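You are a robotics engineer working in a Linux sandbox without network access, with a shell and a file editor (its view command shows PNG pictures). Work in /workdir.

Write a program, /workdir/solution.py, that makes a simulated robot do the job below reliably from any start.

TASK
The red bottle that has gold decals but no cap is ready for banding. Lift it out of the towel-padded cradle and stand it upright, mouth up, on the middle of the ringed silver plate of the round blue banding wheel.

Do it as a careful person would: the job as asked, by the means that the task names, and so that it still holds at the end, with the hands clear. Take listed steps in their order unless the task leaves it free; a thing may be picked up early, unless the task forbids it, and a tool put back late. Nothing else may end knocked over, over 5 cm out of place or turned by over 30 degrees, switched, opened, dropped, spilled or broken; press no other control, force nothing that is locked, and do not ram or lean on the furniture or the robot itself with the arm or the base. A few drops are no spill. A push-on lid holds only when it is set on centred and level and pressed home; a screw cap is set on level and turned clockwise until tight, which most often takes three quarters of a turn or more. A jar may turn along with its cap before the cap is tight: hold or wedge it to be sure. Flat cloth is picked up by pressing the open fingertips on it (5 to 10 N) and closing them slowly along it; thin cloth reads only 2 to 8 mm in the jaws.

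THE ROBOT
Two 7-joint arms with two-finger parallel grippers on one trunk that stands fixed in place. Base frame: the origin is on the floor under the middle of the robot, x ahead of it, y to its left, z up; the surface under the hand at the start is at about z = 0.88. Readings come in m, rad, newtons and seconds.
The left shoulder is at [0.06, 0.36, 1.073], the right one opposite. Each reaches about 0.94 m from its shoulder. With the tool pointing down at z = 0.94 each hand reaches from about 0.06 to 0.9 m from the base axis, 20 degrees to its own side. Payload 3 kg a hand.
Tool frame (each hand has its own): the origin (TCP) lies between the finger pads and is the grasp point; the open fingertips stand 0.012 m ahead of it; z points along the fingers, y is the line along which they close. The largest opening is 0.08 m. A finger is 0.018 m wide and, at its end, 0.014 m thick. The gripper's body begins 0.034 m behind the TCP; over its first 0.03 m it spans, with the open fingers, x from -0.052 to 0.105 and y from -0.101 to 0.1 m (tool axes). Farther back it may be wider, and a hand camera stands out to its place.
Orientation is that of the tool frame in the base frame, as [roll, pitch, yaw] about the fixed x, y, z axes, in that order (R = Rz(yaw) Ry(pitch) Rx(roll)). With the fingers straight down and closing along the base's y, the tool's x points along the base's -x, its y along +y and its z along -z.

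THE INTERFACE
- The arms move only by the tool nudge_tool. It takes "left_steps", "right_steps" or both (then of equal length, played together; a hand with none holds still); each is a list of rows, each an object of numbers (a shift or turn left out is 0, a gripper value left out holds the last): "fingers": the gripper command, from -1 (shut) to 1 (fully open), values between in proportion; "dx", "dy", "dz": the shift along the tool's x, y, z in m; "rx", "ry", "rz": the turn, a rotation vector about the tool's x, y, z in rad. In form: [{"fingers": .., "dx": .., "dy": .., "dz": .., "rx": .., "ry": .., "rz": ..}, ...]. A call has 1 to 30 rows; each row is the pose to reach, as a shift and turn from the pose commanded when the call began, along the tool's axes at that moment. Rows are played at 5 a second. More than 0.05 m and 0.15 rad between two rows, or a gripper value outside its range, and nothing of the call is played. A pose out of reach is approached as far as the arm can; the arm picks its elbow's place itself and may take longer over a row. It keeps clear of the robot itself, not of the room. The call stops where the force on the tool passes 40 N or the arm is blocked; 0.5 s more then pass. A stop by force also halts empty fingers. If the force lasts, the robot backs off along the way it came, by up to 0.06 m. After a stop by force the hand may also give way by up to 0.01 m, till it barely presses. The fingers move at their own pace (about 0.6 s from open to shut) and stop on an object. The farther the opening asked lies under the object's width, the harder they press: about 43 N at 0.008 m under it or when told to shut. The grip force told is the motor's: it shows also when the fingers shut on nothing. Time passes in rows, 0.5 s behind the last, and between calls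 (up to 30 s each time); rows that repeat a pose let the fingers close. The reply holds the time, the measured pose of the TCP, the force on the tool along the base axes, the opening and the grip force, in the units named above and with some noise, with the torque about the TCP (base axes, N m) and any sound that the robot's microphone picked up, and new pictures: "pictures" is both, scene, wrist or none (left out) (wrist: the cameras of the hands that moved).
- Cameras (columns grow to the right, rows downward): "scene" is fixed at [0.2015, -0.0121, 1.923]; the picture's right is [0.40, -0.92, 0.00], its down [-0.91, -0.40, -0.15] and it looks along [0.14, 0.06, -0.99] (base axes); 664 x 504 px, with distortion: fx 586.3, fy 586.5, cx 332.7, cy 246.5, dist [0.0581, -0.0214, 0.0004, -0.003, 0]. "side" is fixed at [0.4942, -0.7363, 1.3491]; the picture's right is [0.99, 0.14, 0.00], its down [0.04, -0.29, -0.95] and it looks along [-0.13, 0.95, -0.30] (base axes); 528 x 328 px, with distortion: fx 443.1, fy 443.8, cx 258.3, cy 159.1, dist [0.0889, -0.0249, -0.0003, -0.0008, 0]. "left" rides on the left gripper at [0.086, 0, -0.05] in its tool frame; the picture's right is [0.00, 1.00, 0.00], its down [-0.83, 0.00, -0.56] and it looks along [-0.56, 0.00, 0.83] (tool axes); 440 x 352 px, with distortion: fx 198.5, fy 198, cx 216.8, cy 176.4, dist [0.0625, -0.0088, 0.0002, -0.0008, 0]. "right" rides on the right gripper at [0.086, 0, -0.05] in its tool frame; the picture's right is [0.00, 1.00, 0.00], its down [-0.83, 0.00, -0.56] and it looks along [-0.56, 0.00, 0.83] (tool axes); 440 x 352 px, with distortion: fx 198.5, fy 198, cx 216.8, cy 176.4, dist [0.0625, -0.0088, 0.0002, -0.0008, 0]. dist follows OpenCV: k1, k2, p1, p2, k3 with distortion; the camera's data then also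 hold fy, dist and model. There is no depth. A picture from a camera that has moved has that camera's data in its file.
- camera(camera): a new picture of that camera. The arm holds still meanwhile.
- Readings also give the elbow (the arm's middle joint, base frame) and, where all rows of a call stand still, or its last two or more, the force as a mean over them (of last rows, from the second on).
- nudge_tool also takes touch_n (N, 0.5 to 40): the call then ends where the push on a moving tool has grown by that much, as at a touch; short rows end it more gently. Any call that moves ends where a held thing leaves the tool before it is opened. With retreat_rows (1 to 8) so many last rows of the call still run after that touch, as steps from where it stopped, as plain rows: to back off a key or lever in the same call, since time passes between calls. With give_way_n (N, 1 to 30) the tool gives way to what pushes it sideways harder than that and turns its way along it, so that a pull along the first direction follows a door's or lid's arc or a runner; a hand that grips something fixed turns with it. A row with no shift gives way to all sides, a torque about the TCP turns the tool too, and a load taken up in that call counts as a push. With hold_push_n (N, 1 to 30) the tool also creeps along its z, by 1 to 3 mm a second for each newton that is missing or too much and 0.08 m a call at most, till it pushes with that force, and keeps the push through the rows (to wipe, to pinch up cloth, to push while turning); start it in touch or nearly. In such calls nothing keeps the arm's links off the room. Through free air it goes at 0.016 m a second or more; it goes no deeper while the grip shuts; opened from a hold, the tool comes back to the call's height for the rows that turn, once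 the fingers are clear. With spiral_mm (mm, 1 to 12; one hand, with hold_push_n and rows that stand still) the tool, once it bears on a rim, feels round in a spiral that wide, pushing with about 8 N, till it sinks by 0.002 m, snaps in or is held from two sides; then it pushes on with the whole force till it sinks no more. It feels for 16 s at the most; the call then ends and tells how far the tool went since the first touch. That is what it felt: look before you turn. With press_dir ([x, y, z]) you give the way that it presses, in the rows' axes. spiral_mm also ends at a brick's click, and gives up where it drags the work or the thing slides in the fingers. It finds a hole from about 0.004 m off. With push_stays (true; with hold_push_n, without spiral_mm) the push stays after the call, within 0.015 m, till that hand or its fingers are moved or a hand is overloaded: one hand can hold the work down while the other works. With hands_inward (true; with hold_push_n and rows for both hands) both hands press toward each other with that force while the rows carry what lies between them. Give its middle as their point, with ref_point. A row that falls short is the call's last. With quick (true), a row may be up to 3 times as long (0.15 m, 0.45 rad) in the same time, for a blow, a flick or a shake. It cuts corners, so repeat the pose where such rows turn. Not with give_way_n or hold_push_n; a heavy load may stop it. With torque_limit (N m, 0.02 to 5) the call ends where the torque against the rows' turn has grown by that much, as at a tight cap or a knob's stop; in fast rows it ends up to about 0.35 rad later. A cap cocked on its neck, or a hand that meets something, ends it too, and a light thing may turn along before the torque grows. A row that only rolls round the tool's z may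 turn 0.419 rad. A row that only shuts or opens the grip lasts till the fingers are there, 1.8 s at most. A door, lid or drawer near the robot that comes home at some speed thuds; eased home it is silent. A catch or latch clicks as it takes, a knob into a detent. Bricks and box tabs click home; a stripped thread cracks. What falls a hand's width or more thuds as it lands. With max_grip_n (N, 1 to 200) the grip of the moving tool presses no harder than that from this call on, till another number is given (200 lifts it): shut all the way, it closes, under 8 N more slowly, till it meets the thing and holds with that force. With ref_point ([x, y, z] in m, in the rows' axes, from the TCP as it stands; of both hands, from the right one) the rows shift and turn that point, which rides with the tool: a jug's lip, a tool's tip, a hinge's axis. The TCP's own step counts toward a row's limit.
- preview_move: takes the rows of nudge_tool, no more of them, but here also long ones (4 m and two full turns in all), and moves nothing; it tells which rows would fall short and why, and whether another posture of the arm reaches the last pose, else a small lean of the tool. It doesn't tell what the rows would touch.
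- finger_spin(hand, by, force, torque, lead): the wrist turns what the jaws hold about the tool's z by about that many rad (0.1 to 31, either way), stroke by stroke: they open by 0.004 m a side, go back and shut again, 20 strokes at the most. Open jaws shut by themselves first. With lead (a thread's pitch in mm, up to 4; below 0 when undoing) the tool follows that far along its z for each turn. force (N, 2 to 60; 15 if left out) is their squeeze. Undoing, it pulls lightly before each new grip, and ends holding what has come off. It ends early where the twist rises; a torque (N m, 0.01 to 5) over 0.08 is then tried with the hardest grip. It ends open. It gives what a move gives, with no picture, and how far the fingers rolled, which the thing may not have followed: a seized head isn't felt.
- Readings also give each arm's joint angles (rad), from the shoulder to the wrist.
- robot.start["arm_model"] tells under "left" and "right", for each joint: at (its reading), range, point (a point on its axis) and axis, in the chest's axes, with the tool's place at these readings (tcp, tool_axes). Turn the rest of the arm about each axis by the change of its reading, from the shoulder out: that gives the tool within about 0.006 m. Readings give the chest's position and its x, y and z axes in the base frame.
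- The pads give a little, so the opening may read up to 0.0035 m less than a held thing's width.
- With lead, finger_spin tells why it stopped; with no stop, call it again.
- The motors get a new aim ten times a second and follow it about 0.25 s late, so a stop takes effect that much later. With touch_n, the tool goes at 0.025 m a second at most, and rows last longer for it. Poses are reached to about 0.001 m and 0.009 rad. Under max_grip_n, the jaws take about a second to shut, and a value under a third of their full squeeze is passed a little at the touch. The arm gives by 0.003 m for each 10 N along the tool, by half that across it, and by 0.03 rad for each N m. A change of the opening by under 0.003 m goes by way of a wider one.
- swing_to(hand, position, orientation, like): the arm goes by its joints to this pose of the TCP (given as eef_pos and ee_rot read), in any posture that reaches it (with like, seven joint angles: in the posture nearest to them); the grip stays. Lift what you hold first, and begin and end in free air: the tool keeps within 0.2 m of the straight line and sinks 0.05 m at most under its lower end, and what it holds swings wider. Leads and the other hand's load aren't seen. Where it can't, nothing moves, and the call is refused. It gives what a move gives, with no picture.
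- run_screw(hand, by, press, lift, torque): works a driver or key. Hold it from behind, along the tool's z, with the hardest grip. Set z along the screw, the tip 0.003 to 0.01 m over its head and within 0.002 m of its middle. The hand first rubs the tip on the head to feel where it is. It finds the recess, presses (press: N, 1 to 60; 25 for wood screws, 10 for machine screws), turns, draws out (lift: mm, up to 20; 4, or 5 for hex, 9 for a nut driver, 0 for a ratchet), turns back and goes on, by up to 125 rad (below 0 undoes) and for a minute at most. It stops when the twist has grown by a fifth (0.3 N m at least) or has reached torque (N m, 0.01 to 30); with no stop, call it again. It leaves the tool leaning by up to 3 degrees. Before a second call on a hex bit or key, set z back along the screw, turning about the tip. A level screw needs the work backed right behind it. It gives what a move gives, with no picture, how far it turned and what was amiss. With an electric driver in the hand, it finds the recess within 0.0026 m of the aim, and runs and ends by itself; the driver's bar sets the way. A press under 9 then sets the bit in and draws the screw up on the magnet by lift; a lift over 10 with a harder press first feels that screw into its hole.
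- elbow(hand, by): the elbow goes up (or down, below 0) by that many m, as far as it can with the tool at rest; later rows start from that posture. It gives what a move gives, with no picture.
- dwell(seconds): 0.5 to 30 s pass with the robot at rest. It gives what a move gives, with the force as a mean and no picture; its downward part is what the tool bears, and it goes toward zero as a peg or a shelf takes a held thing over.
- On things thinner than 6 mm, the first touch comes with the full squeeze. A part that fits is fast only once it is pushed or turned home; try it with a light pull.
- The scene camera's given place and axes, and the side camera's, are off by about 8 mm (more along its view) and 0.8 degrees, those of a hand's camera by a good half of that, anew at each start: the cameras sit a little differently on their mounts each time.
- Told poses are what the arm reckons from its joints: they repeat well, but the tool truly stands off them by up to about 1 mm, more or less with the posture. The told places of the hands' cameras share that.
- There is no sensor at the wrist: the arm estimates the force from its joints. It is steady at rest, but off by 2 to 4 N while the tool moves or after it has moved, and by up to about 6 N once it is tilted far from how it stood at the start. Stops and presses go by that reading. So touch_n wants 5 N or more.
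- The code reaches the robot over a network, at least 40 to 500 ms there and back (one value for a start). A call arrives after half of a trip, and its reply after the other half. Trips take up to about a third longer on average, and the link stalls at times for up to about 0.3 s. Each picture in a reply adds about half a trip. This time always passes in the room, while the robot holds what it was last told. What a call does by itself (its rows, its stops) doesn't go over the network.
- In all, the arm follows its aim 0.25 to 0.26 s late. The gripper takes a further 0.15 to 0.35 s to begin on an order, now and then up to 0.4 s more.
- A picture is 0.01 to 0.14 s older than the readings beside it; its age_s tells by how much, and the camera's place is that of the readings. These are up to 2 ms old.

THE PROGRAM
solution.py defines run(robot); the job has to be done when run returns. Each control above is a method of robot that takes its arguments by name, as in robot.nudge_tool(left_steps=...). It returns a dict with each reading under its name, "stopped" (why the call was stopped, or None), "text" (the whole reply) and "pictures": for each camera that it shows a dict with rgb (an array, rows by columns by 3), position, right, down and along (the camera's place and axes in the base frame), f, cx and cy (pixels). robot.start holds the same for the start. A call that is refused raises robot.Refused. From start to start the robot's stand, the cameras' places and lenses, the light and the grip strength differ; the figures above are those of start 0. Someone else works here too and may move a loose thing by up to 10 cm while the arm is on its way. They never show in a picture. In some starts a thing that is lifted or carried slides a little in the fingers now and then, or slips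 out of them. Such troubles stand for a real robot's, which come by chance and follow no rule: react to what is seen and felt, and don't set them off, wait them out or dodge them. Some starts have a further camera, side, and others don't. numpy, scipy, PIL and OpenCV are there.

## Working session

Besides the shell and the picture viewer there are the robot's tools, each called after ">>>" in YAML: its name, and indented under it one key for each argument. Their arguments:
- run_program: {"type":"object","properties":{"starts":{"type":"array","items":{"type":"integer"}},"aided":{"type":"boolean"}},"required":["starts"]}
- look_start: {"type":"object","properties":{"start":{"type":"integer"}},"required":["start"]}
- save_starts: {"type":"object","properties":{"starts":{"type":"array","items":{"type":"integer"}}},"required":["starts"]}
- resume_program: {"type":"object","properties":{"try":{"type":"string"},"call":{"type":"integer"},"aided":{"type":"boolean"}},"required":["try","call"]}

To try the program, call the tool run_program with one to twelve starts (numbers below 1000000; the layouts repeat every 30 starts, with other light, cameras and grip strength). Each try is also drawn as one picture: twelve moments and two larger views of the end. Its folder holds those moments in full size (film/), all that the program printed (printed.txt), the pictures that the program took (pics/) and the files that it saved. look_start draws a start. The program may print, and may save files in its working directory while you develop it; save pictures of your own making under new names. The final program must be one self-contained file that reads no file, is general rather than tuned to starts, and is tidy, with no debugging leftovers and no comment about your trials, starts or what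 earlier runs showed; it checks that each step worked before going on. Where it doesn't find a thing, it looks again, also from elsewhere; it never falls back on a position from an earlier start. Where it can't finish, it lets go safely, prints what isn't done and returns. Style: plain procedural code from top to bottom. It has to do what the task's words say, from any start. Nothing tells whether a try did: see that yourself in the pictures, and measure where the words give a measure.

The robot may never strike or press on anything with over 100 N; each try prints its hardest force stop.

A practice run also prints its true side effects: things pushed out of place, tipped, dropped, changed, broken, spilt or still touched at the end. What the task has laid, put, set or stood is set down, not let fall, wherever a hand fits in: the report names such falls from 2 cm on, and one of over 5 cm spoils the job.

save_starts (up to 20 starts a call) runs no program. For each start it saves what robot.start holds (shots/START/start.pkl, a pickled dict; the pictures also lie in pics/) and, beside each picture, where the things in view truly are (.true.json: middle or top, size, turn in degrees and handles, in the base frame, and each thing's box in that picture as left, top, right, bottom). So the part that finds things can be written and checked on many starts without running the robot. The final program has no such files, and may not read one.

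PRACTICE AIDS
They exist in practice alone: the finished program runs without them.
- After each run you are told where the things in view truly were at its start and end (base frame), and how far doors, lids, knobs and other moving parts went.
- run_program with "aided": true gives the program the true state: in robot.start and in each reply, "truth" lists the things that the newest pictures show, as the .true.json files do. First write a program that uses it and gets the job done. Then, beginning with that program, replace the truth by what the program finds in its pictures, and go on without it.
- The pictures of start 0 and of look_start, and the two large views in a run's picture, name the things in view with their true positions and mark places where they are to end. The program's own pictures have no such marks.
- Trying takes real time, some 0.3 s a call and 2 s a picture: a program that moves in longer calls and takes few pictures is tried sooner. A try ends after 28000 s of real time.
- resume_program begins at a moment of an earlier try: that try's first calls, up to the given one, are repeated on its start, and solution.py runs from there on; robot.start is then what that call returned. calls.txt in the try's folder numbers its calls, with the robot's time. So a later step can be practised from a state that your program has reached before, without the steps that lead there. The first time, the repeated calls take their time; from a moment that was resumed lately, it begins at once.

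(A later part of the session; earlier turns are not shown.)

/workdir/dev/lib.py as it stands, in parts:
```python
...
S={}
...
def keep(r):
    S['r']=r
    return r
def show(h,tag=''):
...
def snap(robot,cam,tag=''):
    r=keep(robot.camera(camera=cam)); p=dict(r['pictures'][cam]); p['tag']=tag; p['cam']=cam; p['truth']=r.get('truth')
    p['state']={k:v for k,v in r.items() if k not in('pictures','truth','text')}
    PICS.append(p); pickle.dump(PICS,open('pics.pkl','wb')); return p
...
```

>>> run_program:
  starts: [1]
  aided: true

```text
start 1: the program crashed; ended at 3 s after 2 calls; force stops 0; side effects: none; picture: runs/003_start1/film.png
truly, at the start (base frame, m): decorated bottle middle [0.426, -0.107, 0.97], turned -65.0 degrees; banding wheel top [0.5, 0.25, 0.943], turned -90.0 degrees; lid middle [0.525, 0.515, 1.09], turned -90.0 degrees; lid middle [0.635, 0.575, 1.083], turned -90.0 degrees; seal decal middle [0.65, -0.16, 0.936], its own corners [[0.63, -0.146, 0.936], [0.636, -0.18, 0.936], [0.67, -0.174, 0.937], [0.664, -0.14, 0.936]], 100% lying open; seal decal middle [0.652, -0.105, 0.936], its own corners [[0.64, -0.085, 0.937], [0.631, -0.118, 0.937], [0.664, -0.126, 0.936], [0.673, -0.093, 0.936]], 100% lying open; seal decal middle [0.71, -0.189, 0.936], its own corners [[0.695, -0.17, 0.937], [0.691, -0.204, 0.936], [0.725, -0.208, 0.937], [0.729, -0.174, 0.937]], 100% lying open; white tray liner middle [0.678, -0.078, 0.937], its own corners [[0.534, 0.057, 0.945], [0.534, -0.213, 0.946], [0.823, -0.213, 0.936], [0.823, 0.057, 0.936]], 100% lying open; seal decal middle [0.598, -0.184, 0.936], its own corners [[0.575, -0.178, 0.937], [0.592, -0.207, 0.936], [0.621, -0.19, 0.937], [0.604, -0.161, 0.936]], 100%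 lying open; drinking flask middle [0.525, 0.515, 0.989], turned -90.0 degrees; decal tray middle [0.691, -0.078, 0.938], turned -90.0 degrees; seal decal middle [0.76, -0.188, 0.936], its own corners [[0.741, -0.174, 0.937], [0.746, -0.208, 0.936], [0.779, -0.202, 0.937], [0.774, -0.169, 0.936]], 100% lying open; pink tub middle [0.64, -0.178, 0.906], turned -101.0 degrees; band decal middle [0.597, -0.06, 0.936], its own corners [[0.577, 0.027, 0.937], [0.581, -0.149, 0.937], [0.617, -0.148, 0.937], [0.613, 0.028, 0.937]], 100% lying open; name decal sheet middle [0.752, -0.055, 0.937], its own corners [[0.681, 0.047, 0.937], [0.688, -0.162, 0.937], [0.823, -0.158, 0.937], [0.816, 0.052, 0.936]], 100% lying open; name decal middle [0.645, -0.01, 0.936], its own corners [[0.626, -0.054, 0.936], [0.658, -0.056, 0.937], [0.664, 0.034, 0.936], [0.632, 0.036, 0.936]], 100% lying open
truly, at the end (base frame, m): decorated bottle middle [0.426, -0.107, 0.97], turned -65.0 degrees; banding wheel top [0.5, 0.25, 0.943], turned -90.0 degrees; banding wheel plate middle [0.5, 0.25, 0.938], turned to -0.0 degrees (shut 0.0, open 360.0); seal decal middle [0.65, -0.16, 0.936], its own corners [[0.63, -0.146, 0.936], [0.636, -0.18, 0.936], [0.67, -0.174, 0.937], [0.664, -0.14, 0.936]], 100% lying open; seal decal middle [0.652, -0.105, 0.936], its own corners [[0.64, -0.085, 0.937], [0.631, -0.118, 0.937], [0.664, -0.126, 0.936], [0.673, -0.093, 0.936]], 100% lying open; seal decal middle [0.71, -0.189, 0.936], its own corners [[0.695, -0.17, 0.937], [0.691, -0.204, 0.936], [0.725, -0.208, 0.937], [0.729, -0.174, 0.937]], 100% lying open; white tray liner middle [0.678, -0.078, 0.937], its own corners [[0.534, 0.057, 0.945], [0.534, -0.213, 0.946], [0.823, -0.213, 0.936], [0.823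, 0.057, 0.936]], 100% lying open; seal decal middle [0.598, -0.184, 0.936], its own corners [[0.575, -0.178, 0.937], [0.592, -0.207, 0.936], [0.621, -0.19, 0.937], [0.604, -0.161, 0.936]], 100% lying open; decal tray middle [0.691, -0.078, 0.938], turned -90.0 degrees; seal decal middle [0.76, -0.188, 0.936], its own corners [[0.741, -0.174, 0.937], [0.746, -0.208, 0.936], [0.779, -0.202, 0.937], [0.774, -0.169, 0.936]], 100% lying open; pink tub middle [0.64, -0.178, 0.906], turned -101.0 degrees; banding wheel middle [0.5, 0.25, 0.9], turned -90.0 degrees; band decal middle [0.597, -0.06, 0.936], its own corners [[0.577, 0.027, 0.937], [0.581, -0.149, 0.937], [0.617, -0.148, 0.937], [0.613, 0.028, 0.937]], 100% lying open; lid middle [0.525, 0.515, 1.09], turned -90.0 degrees; name decal sheet middle [0.752, -0.055, 0.937], its own corners [[0.681, 0.047, 0.937], [0.688, -0.162, 0.937], [0.823, -0.158, 0.937], [0.816, 0.052, 0.936]], 100% lying open; name decal middle [0.645, -0.01, 0.936], its own corners [[0.626, -0.054, 0.936], [0.658, -0.056, 0.937], [0.664, 0.034, 0.936], [0.632, 0.036, 0.936]], 100% lying open
truly, parts that move: banding wheel plate turns from 0 (shut) to 360 (open) degrees: -0 at the start, -0 to -0 on the way, -0 at the end
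<class 'list'> [{'name': 'decorated bottle', 'centre': [0.426, -0.107, 0.97], 'size': [0.082, 0.082, 0.204], 'yaw': -65.0, 'tilt': 73, 'foot_top_z': [0.887, 1.053]}, {'name': 'banding wheel', 'top': [0.5, 0.25, 0.943], 'size': [0.12, 0.12], 'yaw': -90.0}, {'name': 'lid', 'centre': [0.525, 0.515, 1.09], 'size': [0.
 left t 1.9 p [0.5006, 0.2503, 1.1574] rot [3.138, -0.4, 3.138] F [-0.7, -0.7, 0.8] M [0.0, -0.29, 0.02] w 0.08 g 0.0 q [0.014, -0.075, 0.185, 1.888, 0.087, 1.721, 0.188] stop None
Traceback (most recent call last):
  File "solution.py", line 50, in run
    p,R=view(w,0.22,[0.0,0,-1],[-1,0,0]); move(robot,'left',p,R); show('left'); snap(robot,'left','w2')
                                          ~~~~^^^^^^^^^^^^^^^^^^
  File "solution.py", line 17, in move
    p0,R0=pose(h)
          ~~~~^^^
  File "solution.py", line 10, in pose
    r=S['r']; return np.array(r[h+'_eef_pos']),Rot.from_euler('xyz',r[h+'_ee_rot']).as_matrix()
                              ~^^^^^^^^^^^^^^
KeyError: 'left_eef_pos'
```

```bash
cd /workdir; python3 - <<'E'
s=open('dev/lib.py').read()
s=s.replace("    S['r']=r\n","    S['r']={**S.get('r',{}),**r}\n").replace("for k,v in r.items() if k not in","for k,v in S['r'].items() if k not in")
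open('dev/lib.py','w').write(s)
E
cat dev/lib.py dev/e1.py > solution.py
```

```text
(no output)
```

>>> run_program:
  starts: [1]
  aided: true

```text
start 1: the program ran to its end; ended at 32 s after 21 calls; force stops 0; side effects: none; picture: runs/004_start1/film.png
truly, at the start (base frame, m): decorated bottle middle [0.426, -0.107, 0.97], turned -65.0 degrees; banding wheel top [0.5, 0.25, 0.943], turned -90.0 degrees; lid middle [0.525, 0.515, 1.09], turned -90.0 degrees; lid middle [0.635, 0.575, 1.083], turned -90.0 degrees; seal decal middle [0.65, -0.16, 0.936], its own corners [[0.63, -0.146, 0.936], [0.636, -0.18, 0.936], [0.67, -0.174, 0.937], [0.664, -0.14, 0.936]], 100% lying open; seal decal middle [0.652, -0.105, 0.936], its own corners [[0.64, -0.085, 0.937], [0.631, -0.118, 0.937], [0.664, -0.126, 0.936], [0.673, -0.093, 0.936]], 100% lying open; seal decal middle [0.71, -0.189, 0.936], its own corners [[0.695, -0.17, 0.937], [0.691, -0.204, 0.936], [0.725, -0.208, 0.937], [0.729, -0.174, 0.937]], 100% lying open; white tray liner middle [0.678, -0.078, 0.937], its own corners [[0.534, 0.057, 0.945], [0.534, -0.213, 0.946], [0.823, -0.213, 0.936], [0.823, 0.057, 0.936]], 100% lying open; seal decal middle [0.598, -0.184, 0.936], its own corners [[0.575, -0.178, 0.937], [0.592, -0.207, 0.936], [0.621, -0.19, 0.937], [0.604, -0.161, 0.936]], 100% lying open; drinking flask middle [0.525, 0.515, 0.989], turned -90.0 degrees; decal tray middle [0.691, -0.078, 0.938], turned -90.0 degrees; seal decal middle [0.76, -0.188, 0.936], its own corners [[0.741, -0.174, 0.937], [0.746, -0.208, 0.936], [0.779, -0.202, 0.937], [0.774, -0.169, 0.936]], 100% lying open; pink tub middle [0.64, -0.178, 0.906], turned -101.0 degrees; band decal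 middle [0.597, -0.06, 0.936], its own corners [[0.577, 0.027, 0.937], [0.581, -0.149, 0.937], [0.617, -0.148, 0.937], [0.613, 0.028, 0.937]], 100% lying open; name decal sheet middle [0.752, -0.055, 0.937], its own corners [[0.681, 0.047, 0.937], [0.688, -0.162, 0.937], [0.823, -0.158, 0.937], [0.816, 0.052, 0.936]], 100% lying open; name decal middle [0.645, -0.01, 0.936], its own corners [[0.626, -0.054, 0.936], [0.658, -0.056, 0.937], [0.664, 0.034, 0.936], [0.632, 0.036, 0.936]], 100% lying open
truly, at the end (base frame, m): decorated bottle middle [0.426, -0.107, 0.97], turned -65.0 degrees; banding wheel top [0.5, 0.25, 0.943], turned -90.0 degrees; blue towel middle [0.355, -0.097, 0.914], its own corners [[0.403, -0.034, 0.905], [0.405, -0.162, 0.914], [0.402, -0.155, 0.923], [0.395, -0.025, 0.911]], 51% lying open; small rubber squeegee middle [0.377, -0.227, 0.883], turned 180.0 degrees; lid middle [0.525, 0.515, 1.09], turned -90.0 degrees; gold stripe decal middle [0.341, -0.293, 0.88], its own corners [[0.341, -0.187, 0.88], [0.334, -0.398, 0.88], [0.341, -0.398, 0.88], [0.348, -0.187, 0.88]], 100% lying open; band decal middle [0.597, -0.06, 0.936], its own corners [[0.577, 0.027, 0.937], [0.581, -0.149, 0.937], [0.617, -0.148, 0.937], [0.613, 0.028, 0.937]], 100% lying open; seal decal middle [0.598, -0.184, 0.936], its own corners [[0.575, -0.178, 0.937], [0.592, -0.207, 0.936], [0.621, -0.19, 0.937], [0.604, -0.161, 0.936]], 100% lying open; large rubber squeegee middle [0.499, 0.099, 0.883], turned -76.0 degrees; band decal sheet middle [0.515, -0.339, 0.923], its own corners [[0.399, -0.233, 0.922], [0.383, -0.422, 0.923], [0.632, -0.444, 0.923], [0.648, -0.255, 0.923]], 100% lying open; lid middle [0.635, 0.575, 1.083], turned -90.0 degrees; seal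 decal middle [0.652, -0.105, 0.936], its own corners [[0.64, -0.085, 0.937], [0.631, -0.118, 0.937], [0.664, -0.126, 0.936], [0.673, -0.093, 0.936]], 100% lying open; band decal sheet middle [0.516, -0.346, 0.922], its own corners [[0.394, -0.248, 0.922], [0.388, -0.438, 0.923], [0.638, -0.444, 0.923], [0.643, -0.255, 0.923]], 100% lying open; seal decal middle [0.65, -0.16, 0.936], its own corners [[0.63, -0.146, 0.936], [0.636, -0.18, 0.936], [0.67, -0.174, 0.937], [0.664, -0.14, 0.936]], 100% lying open; pink tub middle [0.64, -0.178, 0.906], turned -101.0 degrees; name decal middle [0.645, -0.01, 0.936], its own corners [[0.626, -0.054, 0.936], [0.658, -0.056, 0.937], [0.664, 0.034, 0.936], [0.632, 0.036, 0.936]], 100% lying open
truly, parts that move: banding wheel plate turns from 0 (shut) to 360 (open) degrees: -0 at the start, -0 to -0 on the way, -0 at the end
<class 'list'> [{'name': 'decorated bottle', 'centre': [0.426, -0.107, 0.97], 'size': [0.082, 0.082, 0.204], 'yaw': -65.0, 'tilt': 73, 'foot_top_z': [0.887, 1.053]}, {'name': 'banding wheel', 'top': [0.5, 0.25, 0.943], 'size': [0.12, 0.12], 'yaw': -90.0}, {'name': 'lid', 'centre': [0.525, 0.515, 1.09], 'size': [0.
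 left t 1.8 p [0.5007, 0.2502, 1.1575] rot [3.136, -0.4, 3.14] F [-1.1, 0.0, 1.2] M [-0.1, -0.23, 0.02] w 0.08 g 0.0 q [0.016, -0.075, 0.185, 1.887, 0.086, 1.721, 0.192] stop None
 left t 4.1 p [0.5422, 0.25, 1.0733] rot [-3.136, -0.604, -3.14] F [-1.3, 1.5, 0.8] M [-0.17, -0.34, 0.06] w 0.08 g 0.1 q [0.016, 0.225, 0.178, 1.74, 0.08, 1.772, 0.195] stop None
 left t 6.7 p [0.4297, 0.2507, 1.1234] rot [-3.14, 0.0, 3.136] F [0.1, 0.1, -1.2] M [0.13, -0.22, -0.05] w 0.08 g 0.1 q [0.056, -0.552, 0.199, 2.464, 0.112, 1.22, 0.182] stop None
 right t 12.2 p [0.4173, -0.1063, 1.1449] rot [-3.138, -0.306, 3.14] F [-0.6, 1.6, -0.9] M [-0.28, -0.04, -0.01] w 0.08 g 0.1 q [0.351, -0.215, 0.18, 2.079, 0.185, 1.545, 0.49] stop None
 right t 17.3 p [0.4277, -0.1448, 1.102] rot [-3.14, -0.002, -1.571] F [-1.2, 2.1, -0.8] M [-0.25, -0.03, 0.0] w 0.08 g 0.0 q [0.503, -0.394, 0.026, 2.402, 0.007, 1.134, -1.047] stop None
 right t 19.5 p [0.4256, -0.1698, 1.0702] rot [-3.14, 0.33, -1.574] F [-0.4, 0.4, -0.7] M [0.03, 0.25, -0.01] w 0.08 g 0.1 q [0.55, -0.485, -0.166, 2.604, 0.29, 0.902, -1.335] stop None
 right t 22.5 p [0.4259, -0.0863, 1.0863] rot [3.14, -0.4, -1.569] F [2.3, 0.3, 0.3] M [-0.12, 0.3, -0.01] w 0.08 g 0.1 q [0.527, -0.124, 0.225, 2.145, -0.265, 1.401, -0.742] stop None
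 right t 27.3 p [0.4222, -0.1026, 1.1078] rot [3.106, -0.309, -0.087] F [0.5, -1.4, -1.0] M [0.24, 0.15, 0.06] w 0.08 g 0.1 q [0.698, -0.443, -0.003, 2.489, -0.307, 0.922, -2.19] stop None
 right t 29.5 p [0.3628, -0.1067, 1.0554] rot [-3.141, -0.295, -0.002] F [0.1, 0.7, -0.1] M [0.05, 0.09, 0.18] w 0.08 g 0.1 q [0.752, -0.564, 0.005, 2.726, -0.284, 0.782, -2.201] stop None
taken
```

```bash
cd /workdir; ls runs/004_start1 runs/004_start1/*/; cat runs/004_start1/calls.txt | cut -c1-150 | head -8; cat > dev/mp.py <<'E'
import sys,glob,cv2,numpy as np
# usage: out cols scale files...
out=sys.argv[1]; cols=int(sys.argv[2]); sc=float(sys.argv[3]); ims=[]
for f in sys.argv[4:]:
    im=cv2.imread(f); im=cv2.resize(im,None,fx=sc,fy=sc,interpolation=cv2.INTER_CUBIC if sc>1 else cv2.INTER_AREA)
    cv2.putText(im,f.split('/')[1][-10:]+' '+f.split('/')[-1][:-4],(5,18),0,0.55,(0,255,255),2); ims.append(im)
h=max(i.shape[0] for i in ims); w=max(i.shape[1] for i in ims)
rows=(len(ims)+cols-1)//cols
M=np.zeros((rows*h,cols*w,3),np.uint8)
for k,i in enumerate(ims):
    M[(k//cols)*h:(k//cols)*h+i.shape[0],(k%cols)*w:(k%cols)*w+i.shape[1]]=i
cv2.imwrite(out,M)
E
python3 dev/mp.py dev/v.png 3 1.4 $(ls runs/004_start1/pics/*.png | grep -v 000_ | grep -v scene)
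```

```text
runs/004_start1:
calls.txt
film
film.png
pics
pics.pkl
printed.txt
solution.py

runs/004_start1/film/:
00_0s.png
01_7s.png
02_7s.png
03_12s.png
04_17s.png
05_17s.png
06_22s.png
07_22s.png
08_28s.png
09_31s.png
10_31s.png
11_32s.png

runs/004_start1/pics/:
000_left.json
000_left.png
000_right.json
000_right.png
000_scene.json
000_scene.png
000_side.json
000_side.png
002_left.json
002_left.png
004_left.json
004_left.png
007_left.json
007_left.png
011_right.json
011_right.png
014_right.json
014_right.png
016_right.json
016_right.png
019_right.json
019_right.png
021_right.json
021_right.png
024_right.json
024_right.png
025_side.json
025_side.png
026_scene.json
026_scene.png
1 1.8 s nudge_tool
2 2.2 s camera
3 4.1 s nudge_tool
4 4.6 s camera
5 6.7 s nudge_tool
6 7.0 s camera
7 9.7 s nudge_tool
8 12.2 s nudge_tool
```

View /workdir/dev/v.png

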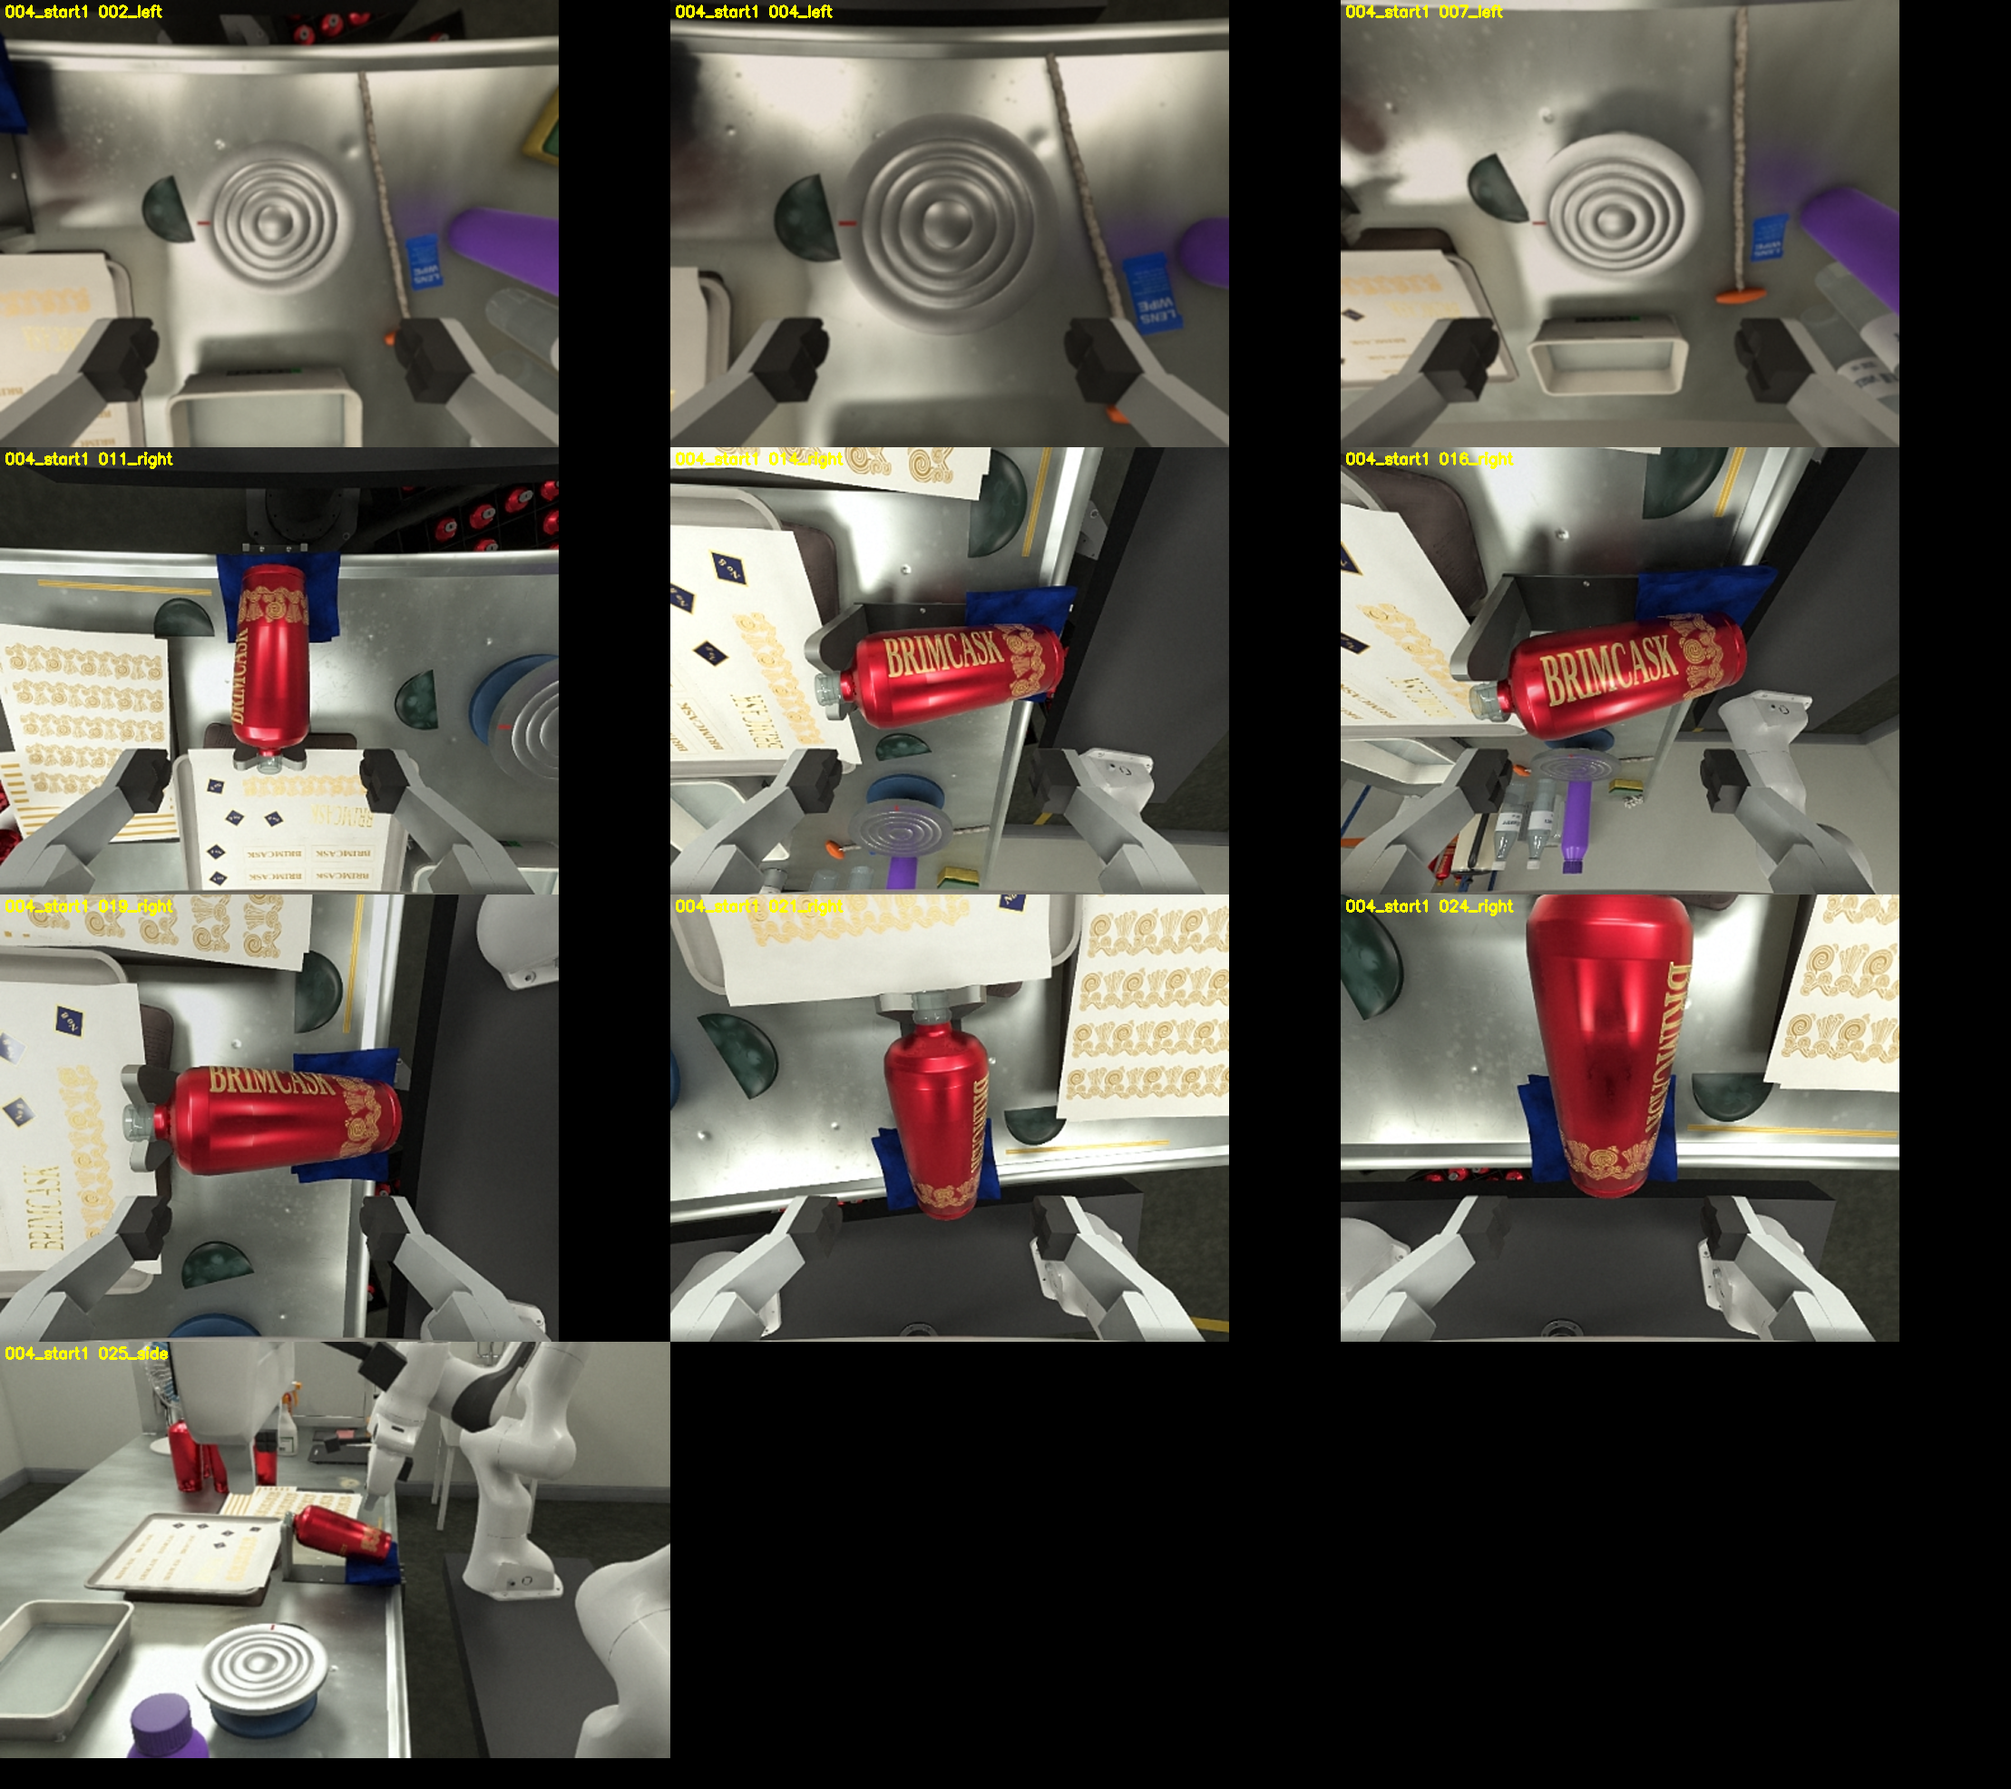

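```bash
cd /workdir; cat > dev/prof.py <<'E'
import pickle,numpy as np,cv2
from scipy.spatial.transform import Rotation as Rot
from scipy.optimize import least_squares
from scipy.ndimage import map_coordinates
np.set_printoptions(precision=4,suppress=True,linewidth=200)
P=[p for p in pickle.load(open('runs/004_start1/pics.pkl','rb')) if p['tag'][0]=='b']
def red(rgb):
    f=rgb.astype(np.float32); r,g,b=f[...,0],f[...,1],f[...,2]
    return (r-np.maximum(g,b))/(r+20)
def rays(p,uv):
    K=np.array([[p['f'],0,p['cx']],[0,p['fy'],p['cy']],[0,0,1]])
    n=cv2.undistortPoints(uv.reshape(-1,1,2).astype(float),K,np.array(p['dist'])).reshape(-1,2)
    d=np.c_[n,np.ones(len(n))]; return d/np.linalg.norm(d,axis=1)[:,None]
E=[]
ims=[]
for p in P:
    up=4
    big=cv2.resize(p['rgb'],None,fx=up,fy=up,interpolation=cv2.INTER_CUBIC)
    m=(red(big)>0.3).astype(np.uint8)
    n,l,st,_=cv2.connectedComponentsWithStats(m)
    k=1+np.argmax(st[1:,4]); m=(l==k).astype(np.uint8)
    c=max(cv2.findContours(m,cv2.RETR_EXTERNAL,cv2.CHAIN_APPROX_NONE)[0],key=len)[:,0,:]
    uv=(c[::4]+0.5)/up-0.5
    uv=uv[uv[:,1]>2]
    E.append(rays(p,uv))
    v=big[:,:,::-1].copy(); v[c[:,1],c[:,0]]=(0,255,0); ims.append(v)
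pickle.dump((P,E),open('dev/edges.pkl','wb'))
H=np.array([0,.002,.006,.012,.05,.10,.13,.145,.152,.158,.164,.170,.173,.176,.185])
R0=np.array([.028,.030,.031,.032,.036,.0395,.041,.041,.04,.036,.028,.018,.012,.011,.011])
def dist(o,d,c,a,H,R):
    # signed distance from rays to the solid: min over circles
    hs=np.r_[np.linspace(0,.012,7),np.linspace(.016,.14,32),np.linspace(.142,H[-1],30)]; rs=np.interp(hs,H,R)
    C=c+np.outer(hs-.102,a)
    da=d@a
    # ray hits each circle's plane
    w=C[None]-o
    t=(w*d[:,None]).sum(2); off=w-t[...,None]*d[:,None]
    e1=np.cross(d,a); e1/=np.linalg.norm(e1,axis=1)[:,None]; e2=np.cross(d,e1)
    u=(off*e1[:,None]).sum(2); v=(off*e2[:,None]).sum(2)
    th=np.linspace(0,2*np.pi,90,endpoint=False)
    return None
# simple (h,r) scatter with hand-eye fit on the straight flanks
def hr(x,i):
    p=P[i]; Rc=np.c_[p['right'],p['down'],p['along']]
    o=p['position']+Rc@x[5:8]; d=E[i]@(Rc@Rot.from_rotvec(x[8:11]).as_matrix()).T
    c=x[:3]; a=np.array([np.cos(x[3])*np.cos(x[4]),np.cos(x[3])*np.sin(x[4]),np.sin(x[3])])
    n=np.cross(d,a); nn=np.linalg.norm(n,axis=1); r=((c-o)@n.T)/nn
    h=(np.cross(np.tile(c-o,(len(d),1)),d)*n).sum(1)/nn**2
    return h+.102,r
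x0=np.r_[.426,-.107,.97,.297,0,np.zeros(6),.033,.08,0]
x=x0.copy()
for it in range(3):
    sel=[(hr(x,i)[0]>.04)&(hr(x,i)[0]<.13)&(np.abs(hr(x,i)[1])>.03) for i in range(len(P))]
    def f(x):
        o=[]
        for i in range(len(P)):
            h,r=hr(x,i); h=h[sel[i]]; r=r[sel[i]]
            o.append((np.abs(r)-(x[11]+x[12]*h+x[13]*h*h))/.0005)
        return np.r_[np.concatenate(o),(x[:3]-x0[:3])/.0001,x[5:8]/.001,x[8:11]/.003]
    x=least_squares(f,x,loss='soft_l1').x
print(x,np.degrees(x[3:5]))
im=np.full((700,1800,3),255,np.uint8)
cols=[(255,0,0),(0,160,0),(0,0,255),(200,0,200),(0,180,180),(0,0,0)]
for k in range(0,220,10):
    cv2.line(im,(60+k*8,0),(60+k*8,700),(220,220,220)); cv2.putText(im,str(k),(50+k*8,695),0,.5,(0,0,0))
for k in range(0,50,5):
    cv2.line(im,(0,660-k*14),(1800,660-k*14),(220,220,220)); cv2.putText(im,str(k),(5,660-k*14),0,.5,(0,0,0))
for i in range(len(P)):
    h,r=hr(x,i)
    for a,b in zip(h,r): cv2.circle(im,(int(60+a*8000),int(660-abs(b)*14000)),2,cols[i],-1)
cv2.imwrite('dev/v.png',im)
E
python3 dev/prof.py
```

```text
[ 0.426  -0.1048  0.9685  0.2444 -0.0013 -0.0002  0.0053  0.0332  0.0275  0.017   0.016   0.0231  0.1223 -0.4286] [14.0011 -0.0742]
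```

View /workdir/dev/v.png

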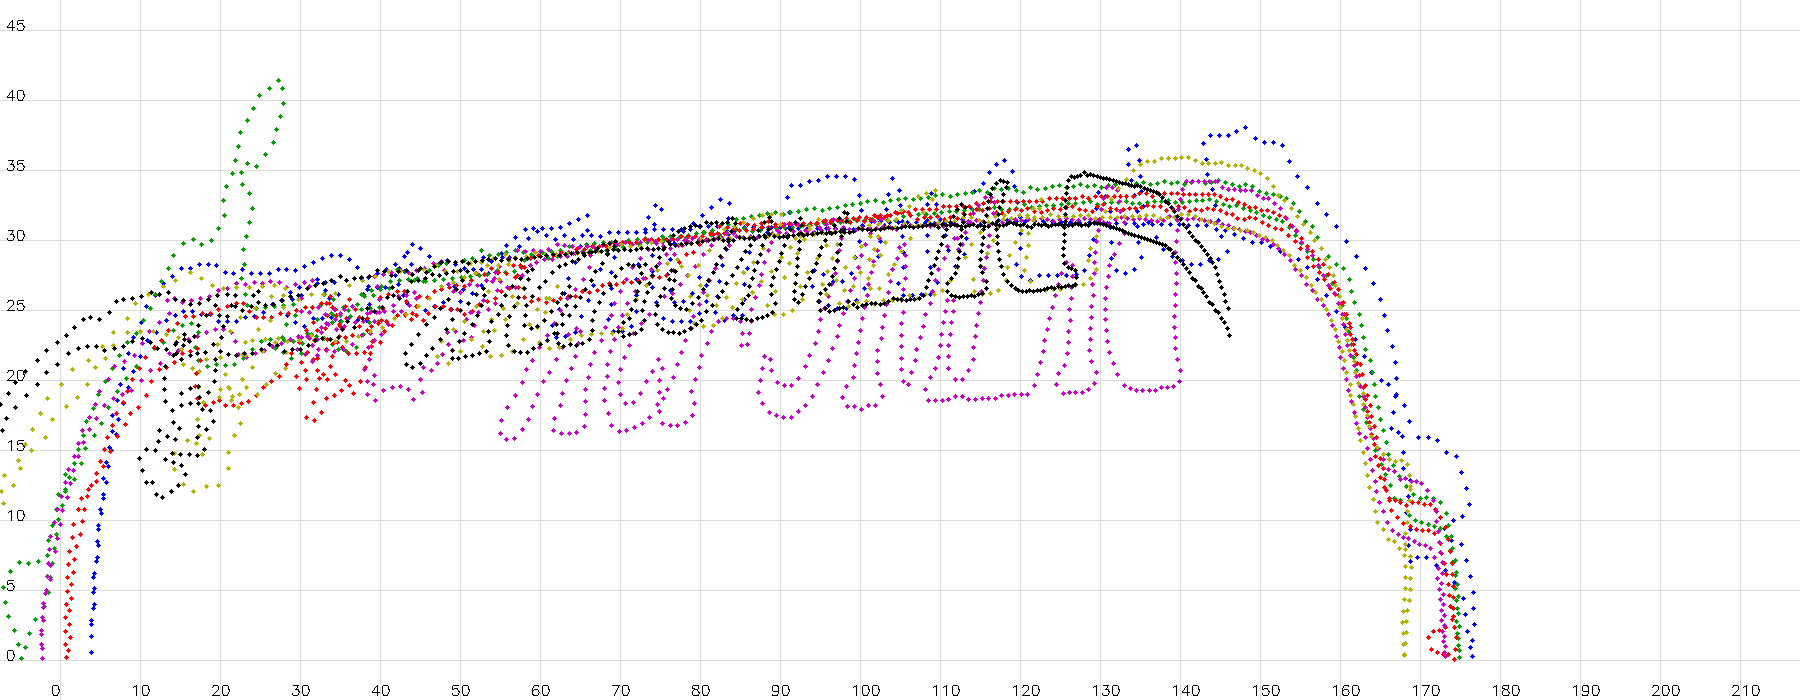

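```bash
cd /workdir; cat > dev/prof2.py <<'E'
import pickle,numpy as np,cv2,sys
from scipy.spatial.transform import Rotation as Rot
from scipy.optimize import least_squares
from scipy.ndimage import map_coordinates
np.set_printoptions(precision=4,suppress=True,linewidth=200)
P=[p for p in pickle.load(open('runs/004_start1/pics.pkl','rb')) if p['tag'][0]=='b']
H0=np.array([0,.003,.008,.03,.06,.09,.12,.145,.152,.160,.168,.174])
R0=np.array([.029,.031,.0315,.033,.036,.0385,.040,.041,.040,.036,.026,.012])
def proj(p,X,e):
    Rc=np.c_[p['right'],p['down'],p['along']]
    o=p['position']+Rc@e[:3]; Rc=Rc@Rot.from_rotvec(e[3:]).as_matrix()
    c=(X-o)@Rc; x,y=c[:,0]/c[:,2],c[:,1]/c[:,2]; k1,k2,p1,p2,k3=p['dist']; r=x*x+y*y; g=1+k1*r+k2*r*r
    return np.c_[p['f']*(x*g+2*p1*x*y+p2*(r+2*x*x))+p['cx'],p['fy']*(y*g+p1*(r+2*y*y)+2*p2*x*y)+p['cy']],np.c_[x,y]
th=np.linspace(0,2*np.pi,120,endpoint=False)
def pts(x):
    a=np.array([np.cos(x[3])*np.cos(x[4]),np.cos(x[3])*np.sin(x[4]),np.sin(x[3])]); u=np.cross([0,0,1],a); u/=np.linalg.norm(u); v=np.cross(a,u)
    R=x[11:11+len(H0)]; H=x[11+len(H0):]
    return (x[:3]+(H-.102)[:,None,None]*a+R[:,None,None]*(np.cos(th)[:,None]*u+np.sin(th)[:,None]*v)).reshape(-1,3)
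def edges(p,x,reach):
    X=pts(x); uv,n=proj(p,X,x[5:11])
    idx=cv2.convexHull(n.astype(np.float32),returnPoints=False)[:,0]; nx=np.roll(idx,-1)
    L=np.linalg.norm(uv[nx]-uv[idx],axis=1); s=np.r_[0,np.cumsum(L)]; t=np.arange(0,s[-1],2.0); k=np.searchsorted(s,t,'right')-1; w=((t-s[k])/L[k])[:,None]
    i,j=idx[k],nx[k]; q=proj(p,X[i]*(1-w)+X[j]*w,x[5:11])[0]
    d=np.roll(q,-1,0)-np.roll(q,1,0); nr=np.c_[d[:,1],-d[:,0]]; nr/=np.linalg.norm(nr,axis=1)[:,None]
    if ((q-q.mean(0))*nr).sum()<0: nr=-nr
    off=np.arange(-reach-3,reach+3.01,.25); g=q[:,None]+off[None,:,None]*nr[:,None]
    C=cv2.remap(p['rgb'].astype(np.float32),g[...,0].astype(np.float32),g[...,1].astype(np.float32),cv2.INTER_LINEAR)
    r,gg,b=C[...,0],C[...,1],C[...,2]; red=(r-np.maximum(gg,b))/(r+20); warm=(r-b)/(r+20)
    sc=np.where(red>.3,1,np.where(warm>.27,0.1,-1.)); m=np.clip(np.argmax(np.cumsum(sc,1),1),12,len(off)-13); ar=np.arange(len(q))
    ci,co=C[ar,m-8],C[ar,m+8]
    ok=(red[ar,m-8]>.45)&(warm[ar,m+8]<.25)&(q[:,0]>4)&(q[:,1]>4)&(q[:,0]<436)&(q[:,1]<348)
    win=C[ar[:,None],m[:,None]+np.arange(-8,9)]; al=np.clip(((win-co[:,None])*(ci-co)[:,None]).sum(2)/(((ci-co)**2).sum(1)[:,None]+1e-6),0,1)
    e=off[m]-2.125+al.sum(1)*.25
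    return i[ok],j[ok],w[ok],(q+e[:,None]*nr)[ok],nr[ok],q
x0=np.r_[.426,-.107,.97,.297,0,np.zeros(6),R0,H0]; x=x0.copy(); n=len(H0)
for it,reach in enumerate([12,8,5,4,3,3,3,3]):
    E=[edges(p,x,reach) for p in P]
    def f(x):
        X=pts(x); o=[((proj(p,X[i]*(1-w)+X[j]*w,x[5:11])[0]-e)*nr).sum(1)/.3 for p,(i,j,w,e,nr,q) in zip(P,E)]
        o=np.concatenate(o); o=np.sign(o)*np.sqrt(2*np.log1p(o*o/2))*.4
        sg=np.r_[.003,.003,np.full(5,1e-4),np.full(5,.002)]
        return np.r_[o,(x[:3]-x0[:3])/.0003,(x[3]-x0[3])/.005,x[5:8]/.004,x[8:11]/.008,(x[11:11+n]-R0)/(.003 if it>1 else 1e-4),(x[11+n:]-H0)/(sg if it>1 else 1e-4)]
    r=least_squares(f,x,x_scale=1e-3); x=r.x; print(it,r.cost,len(r.fun))
print(x[:3],np.degrees(x[3:5]),x[5:11]); print(x[11+n:]); print(x[11:11+n])
ims=[]
for p in P:
    i,j,w,e,nr,q=edges(p,x,3); v=cv2.resize(p['rgb'][:,:,::-1],None,fx=3,fy=3,interpolation=cv2.INTER_CUBIC)
    for a in q: cv2.circle(v,tuple(((a+.5)*3).astype(int)),1,(255,255,0),-1)
    for a in e: cv2.circle(v,tuple(((a+.5)*3).astype(int)),1,(0,255,0),-1)
    ims.append(v[150:850,300:1000])
cv2.imwrite('dev/v.png',np.vstack([np.hstack(ims[:3]),np.hstack(ims[3:])]))
E
python3 dev/prof2.py
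```

```text
0 178.14984334900484 735
1 200.8827917847302 761
2 94.7358202454886 739
3 92.66446304138299 759
4 85.89707000983812 741
5 86.66622224485567 742
6 87.46607444933754 750
7 86.486732191961 747
[ 0.4263 -0.1063  0.9696] [16.6106 -1.6884] [ 0.0038  0.0004 -0.0032  0.0029  0.0021 -0.0007]
[0.0009 0.0025 0.008  0.03   0.06   0.09   0.12   0.1448 0.152  0.1613 0.1689 0.1791]
[0.03   0.0325 0.0315 0.033  0.036  0.038  0.0395 0.0404 0.0401 0.0382 0.0326 0.011 ]
```

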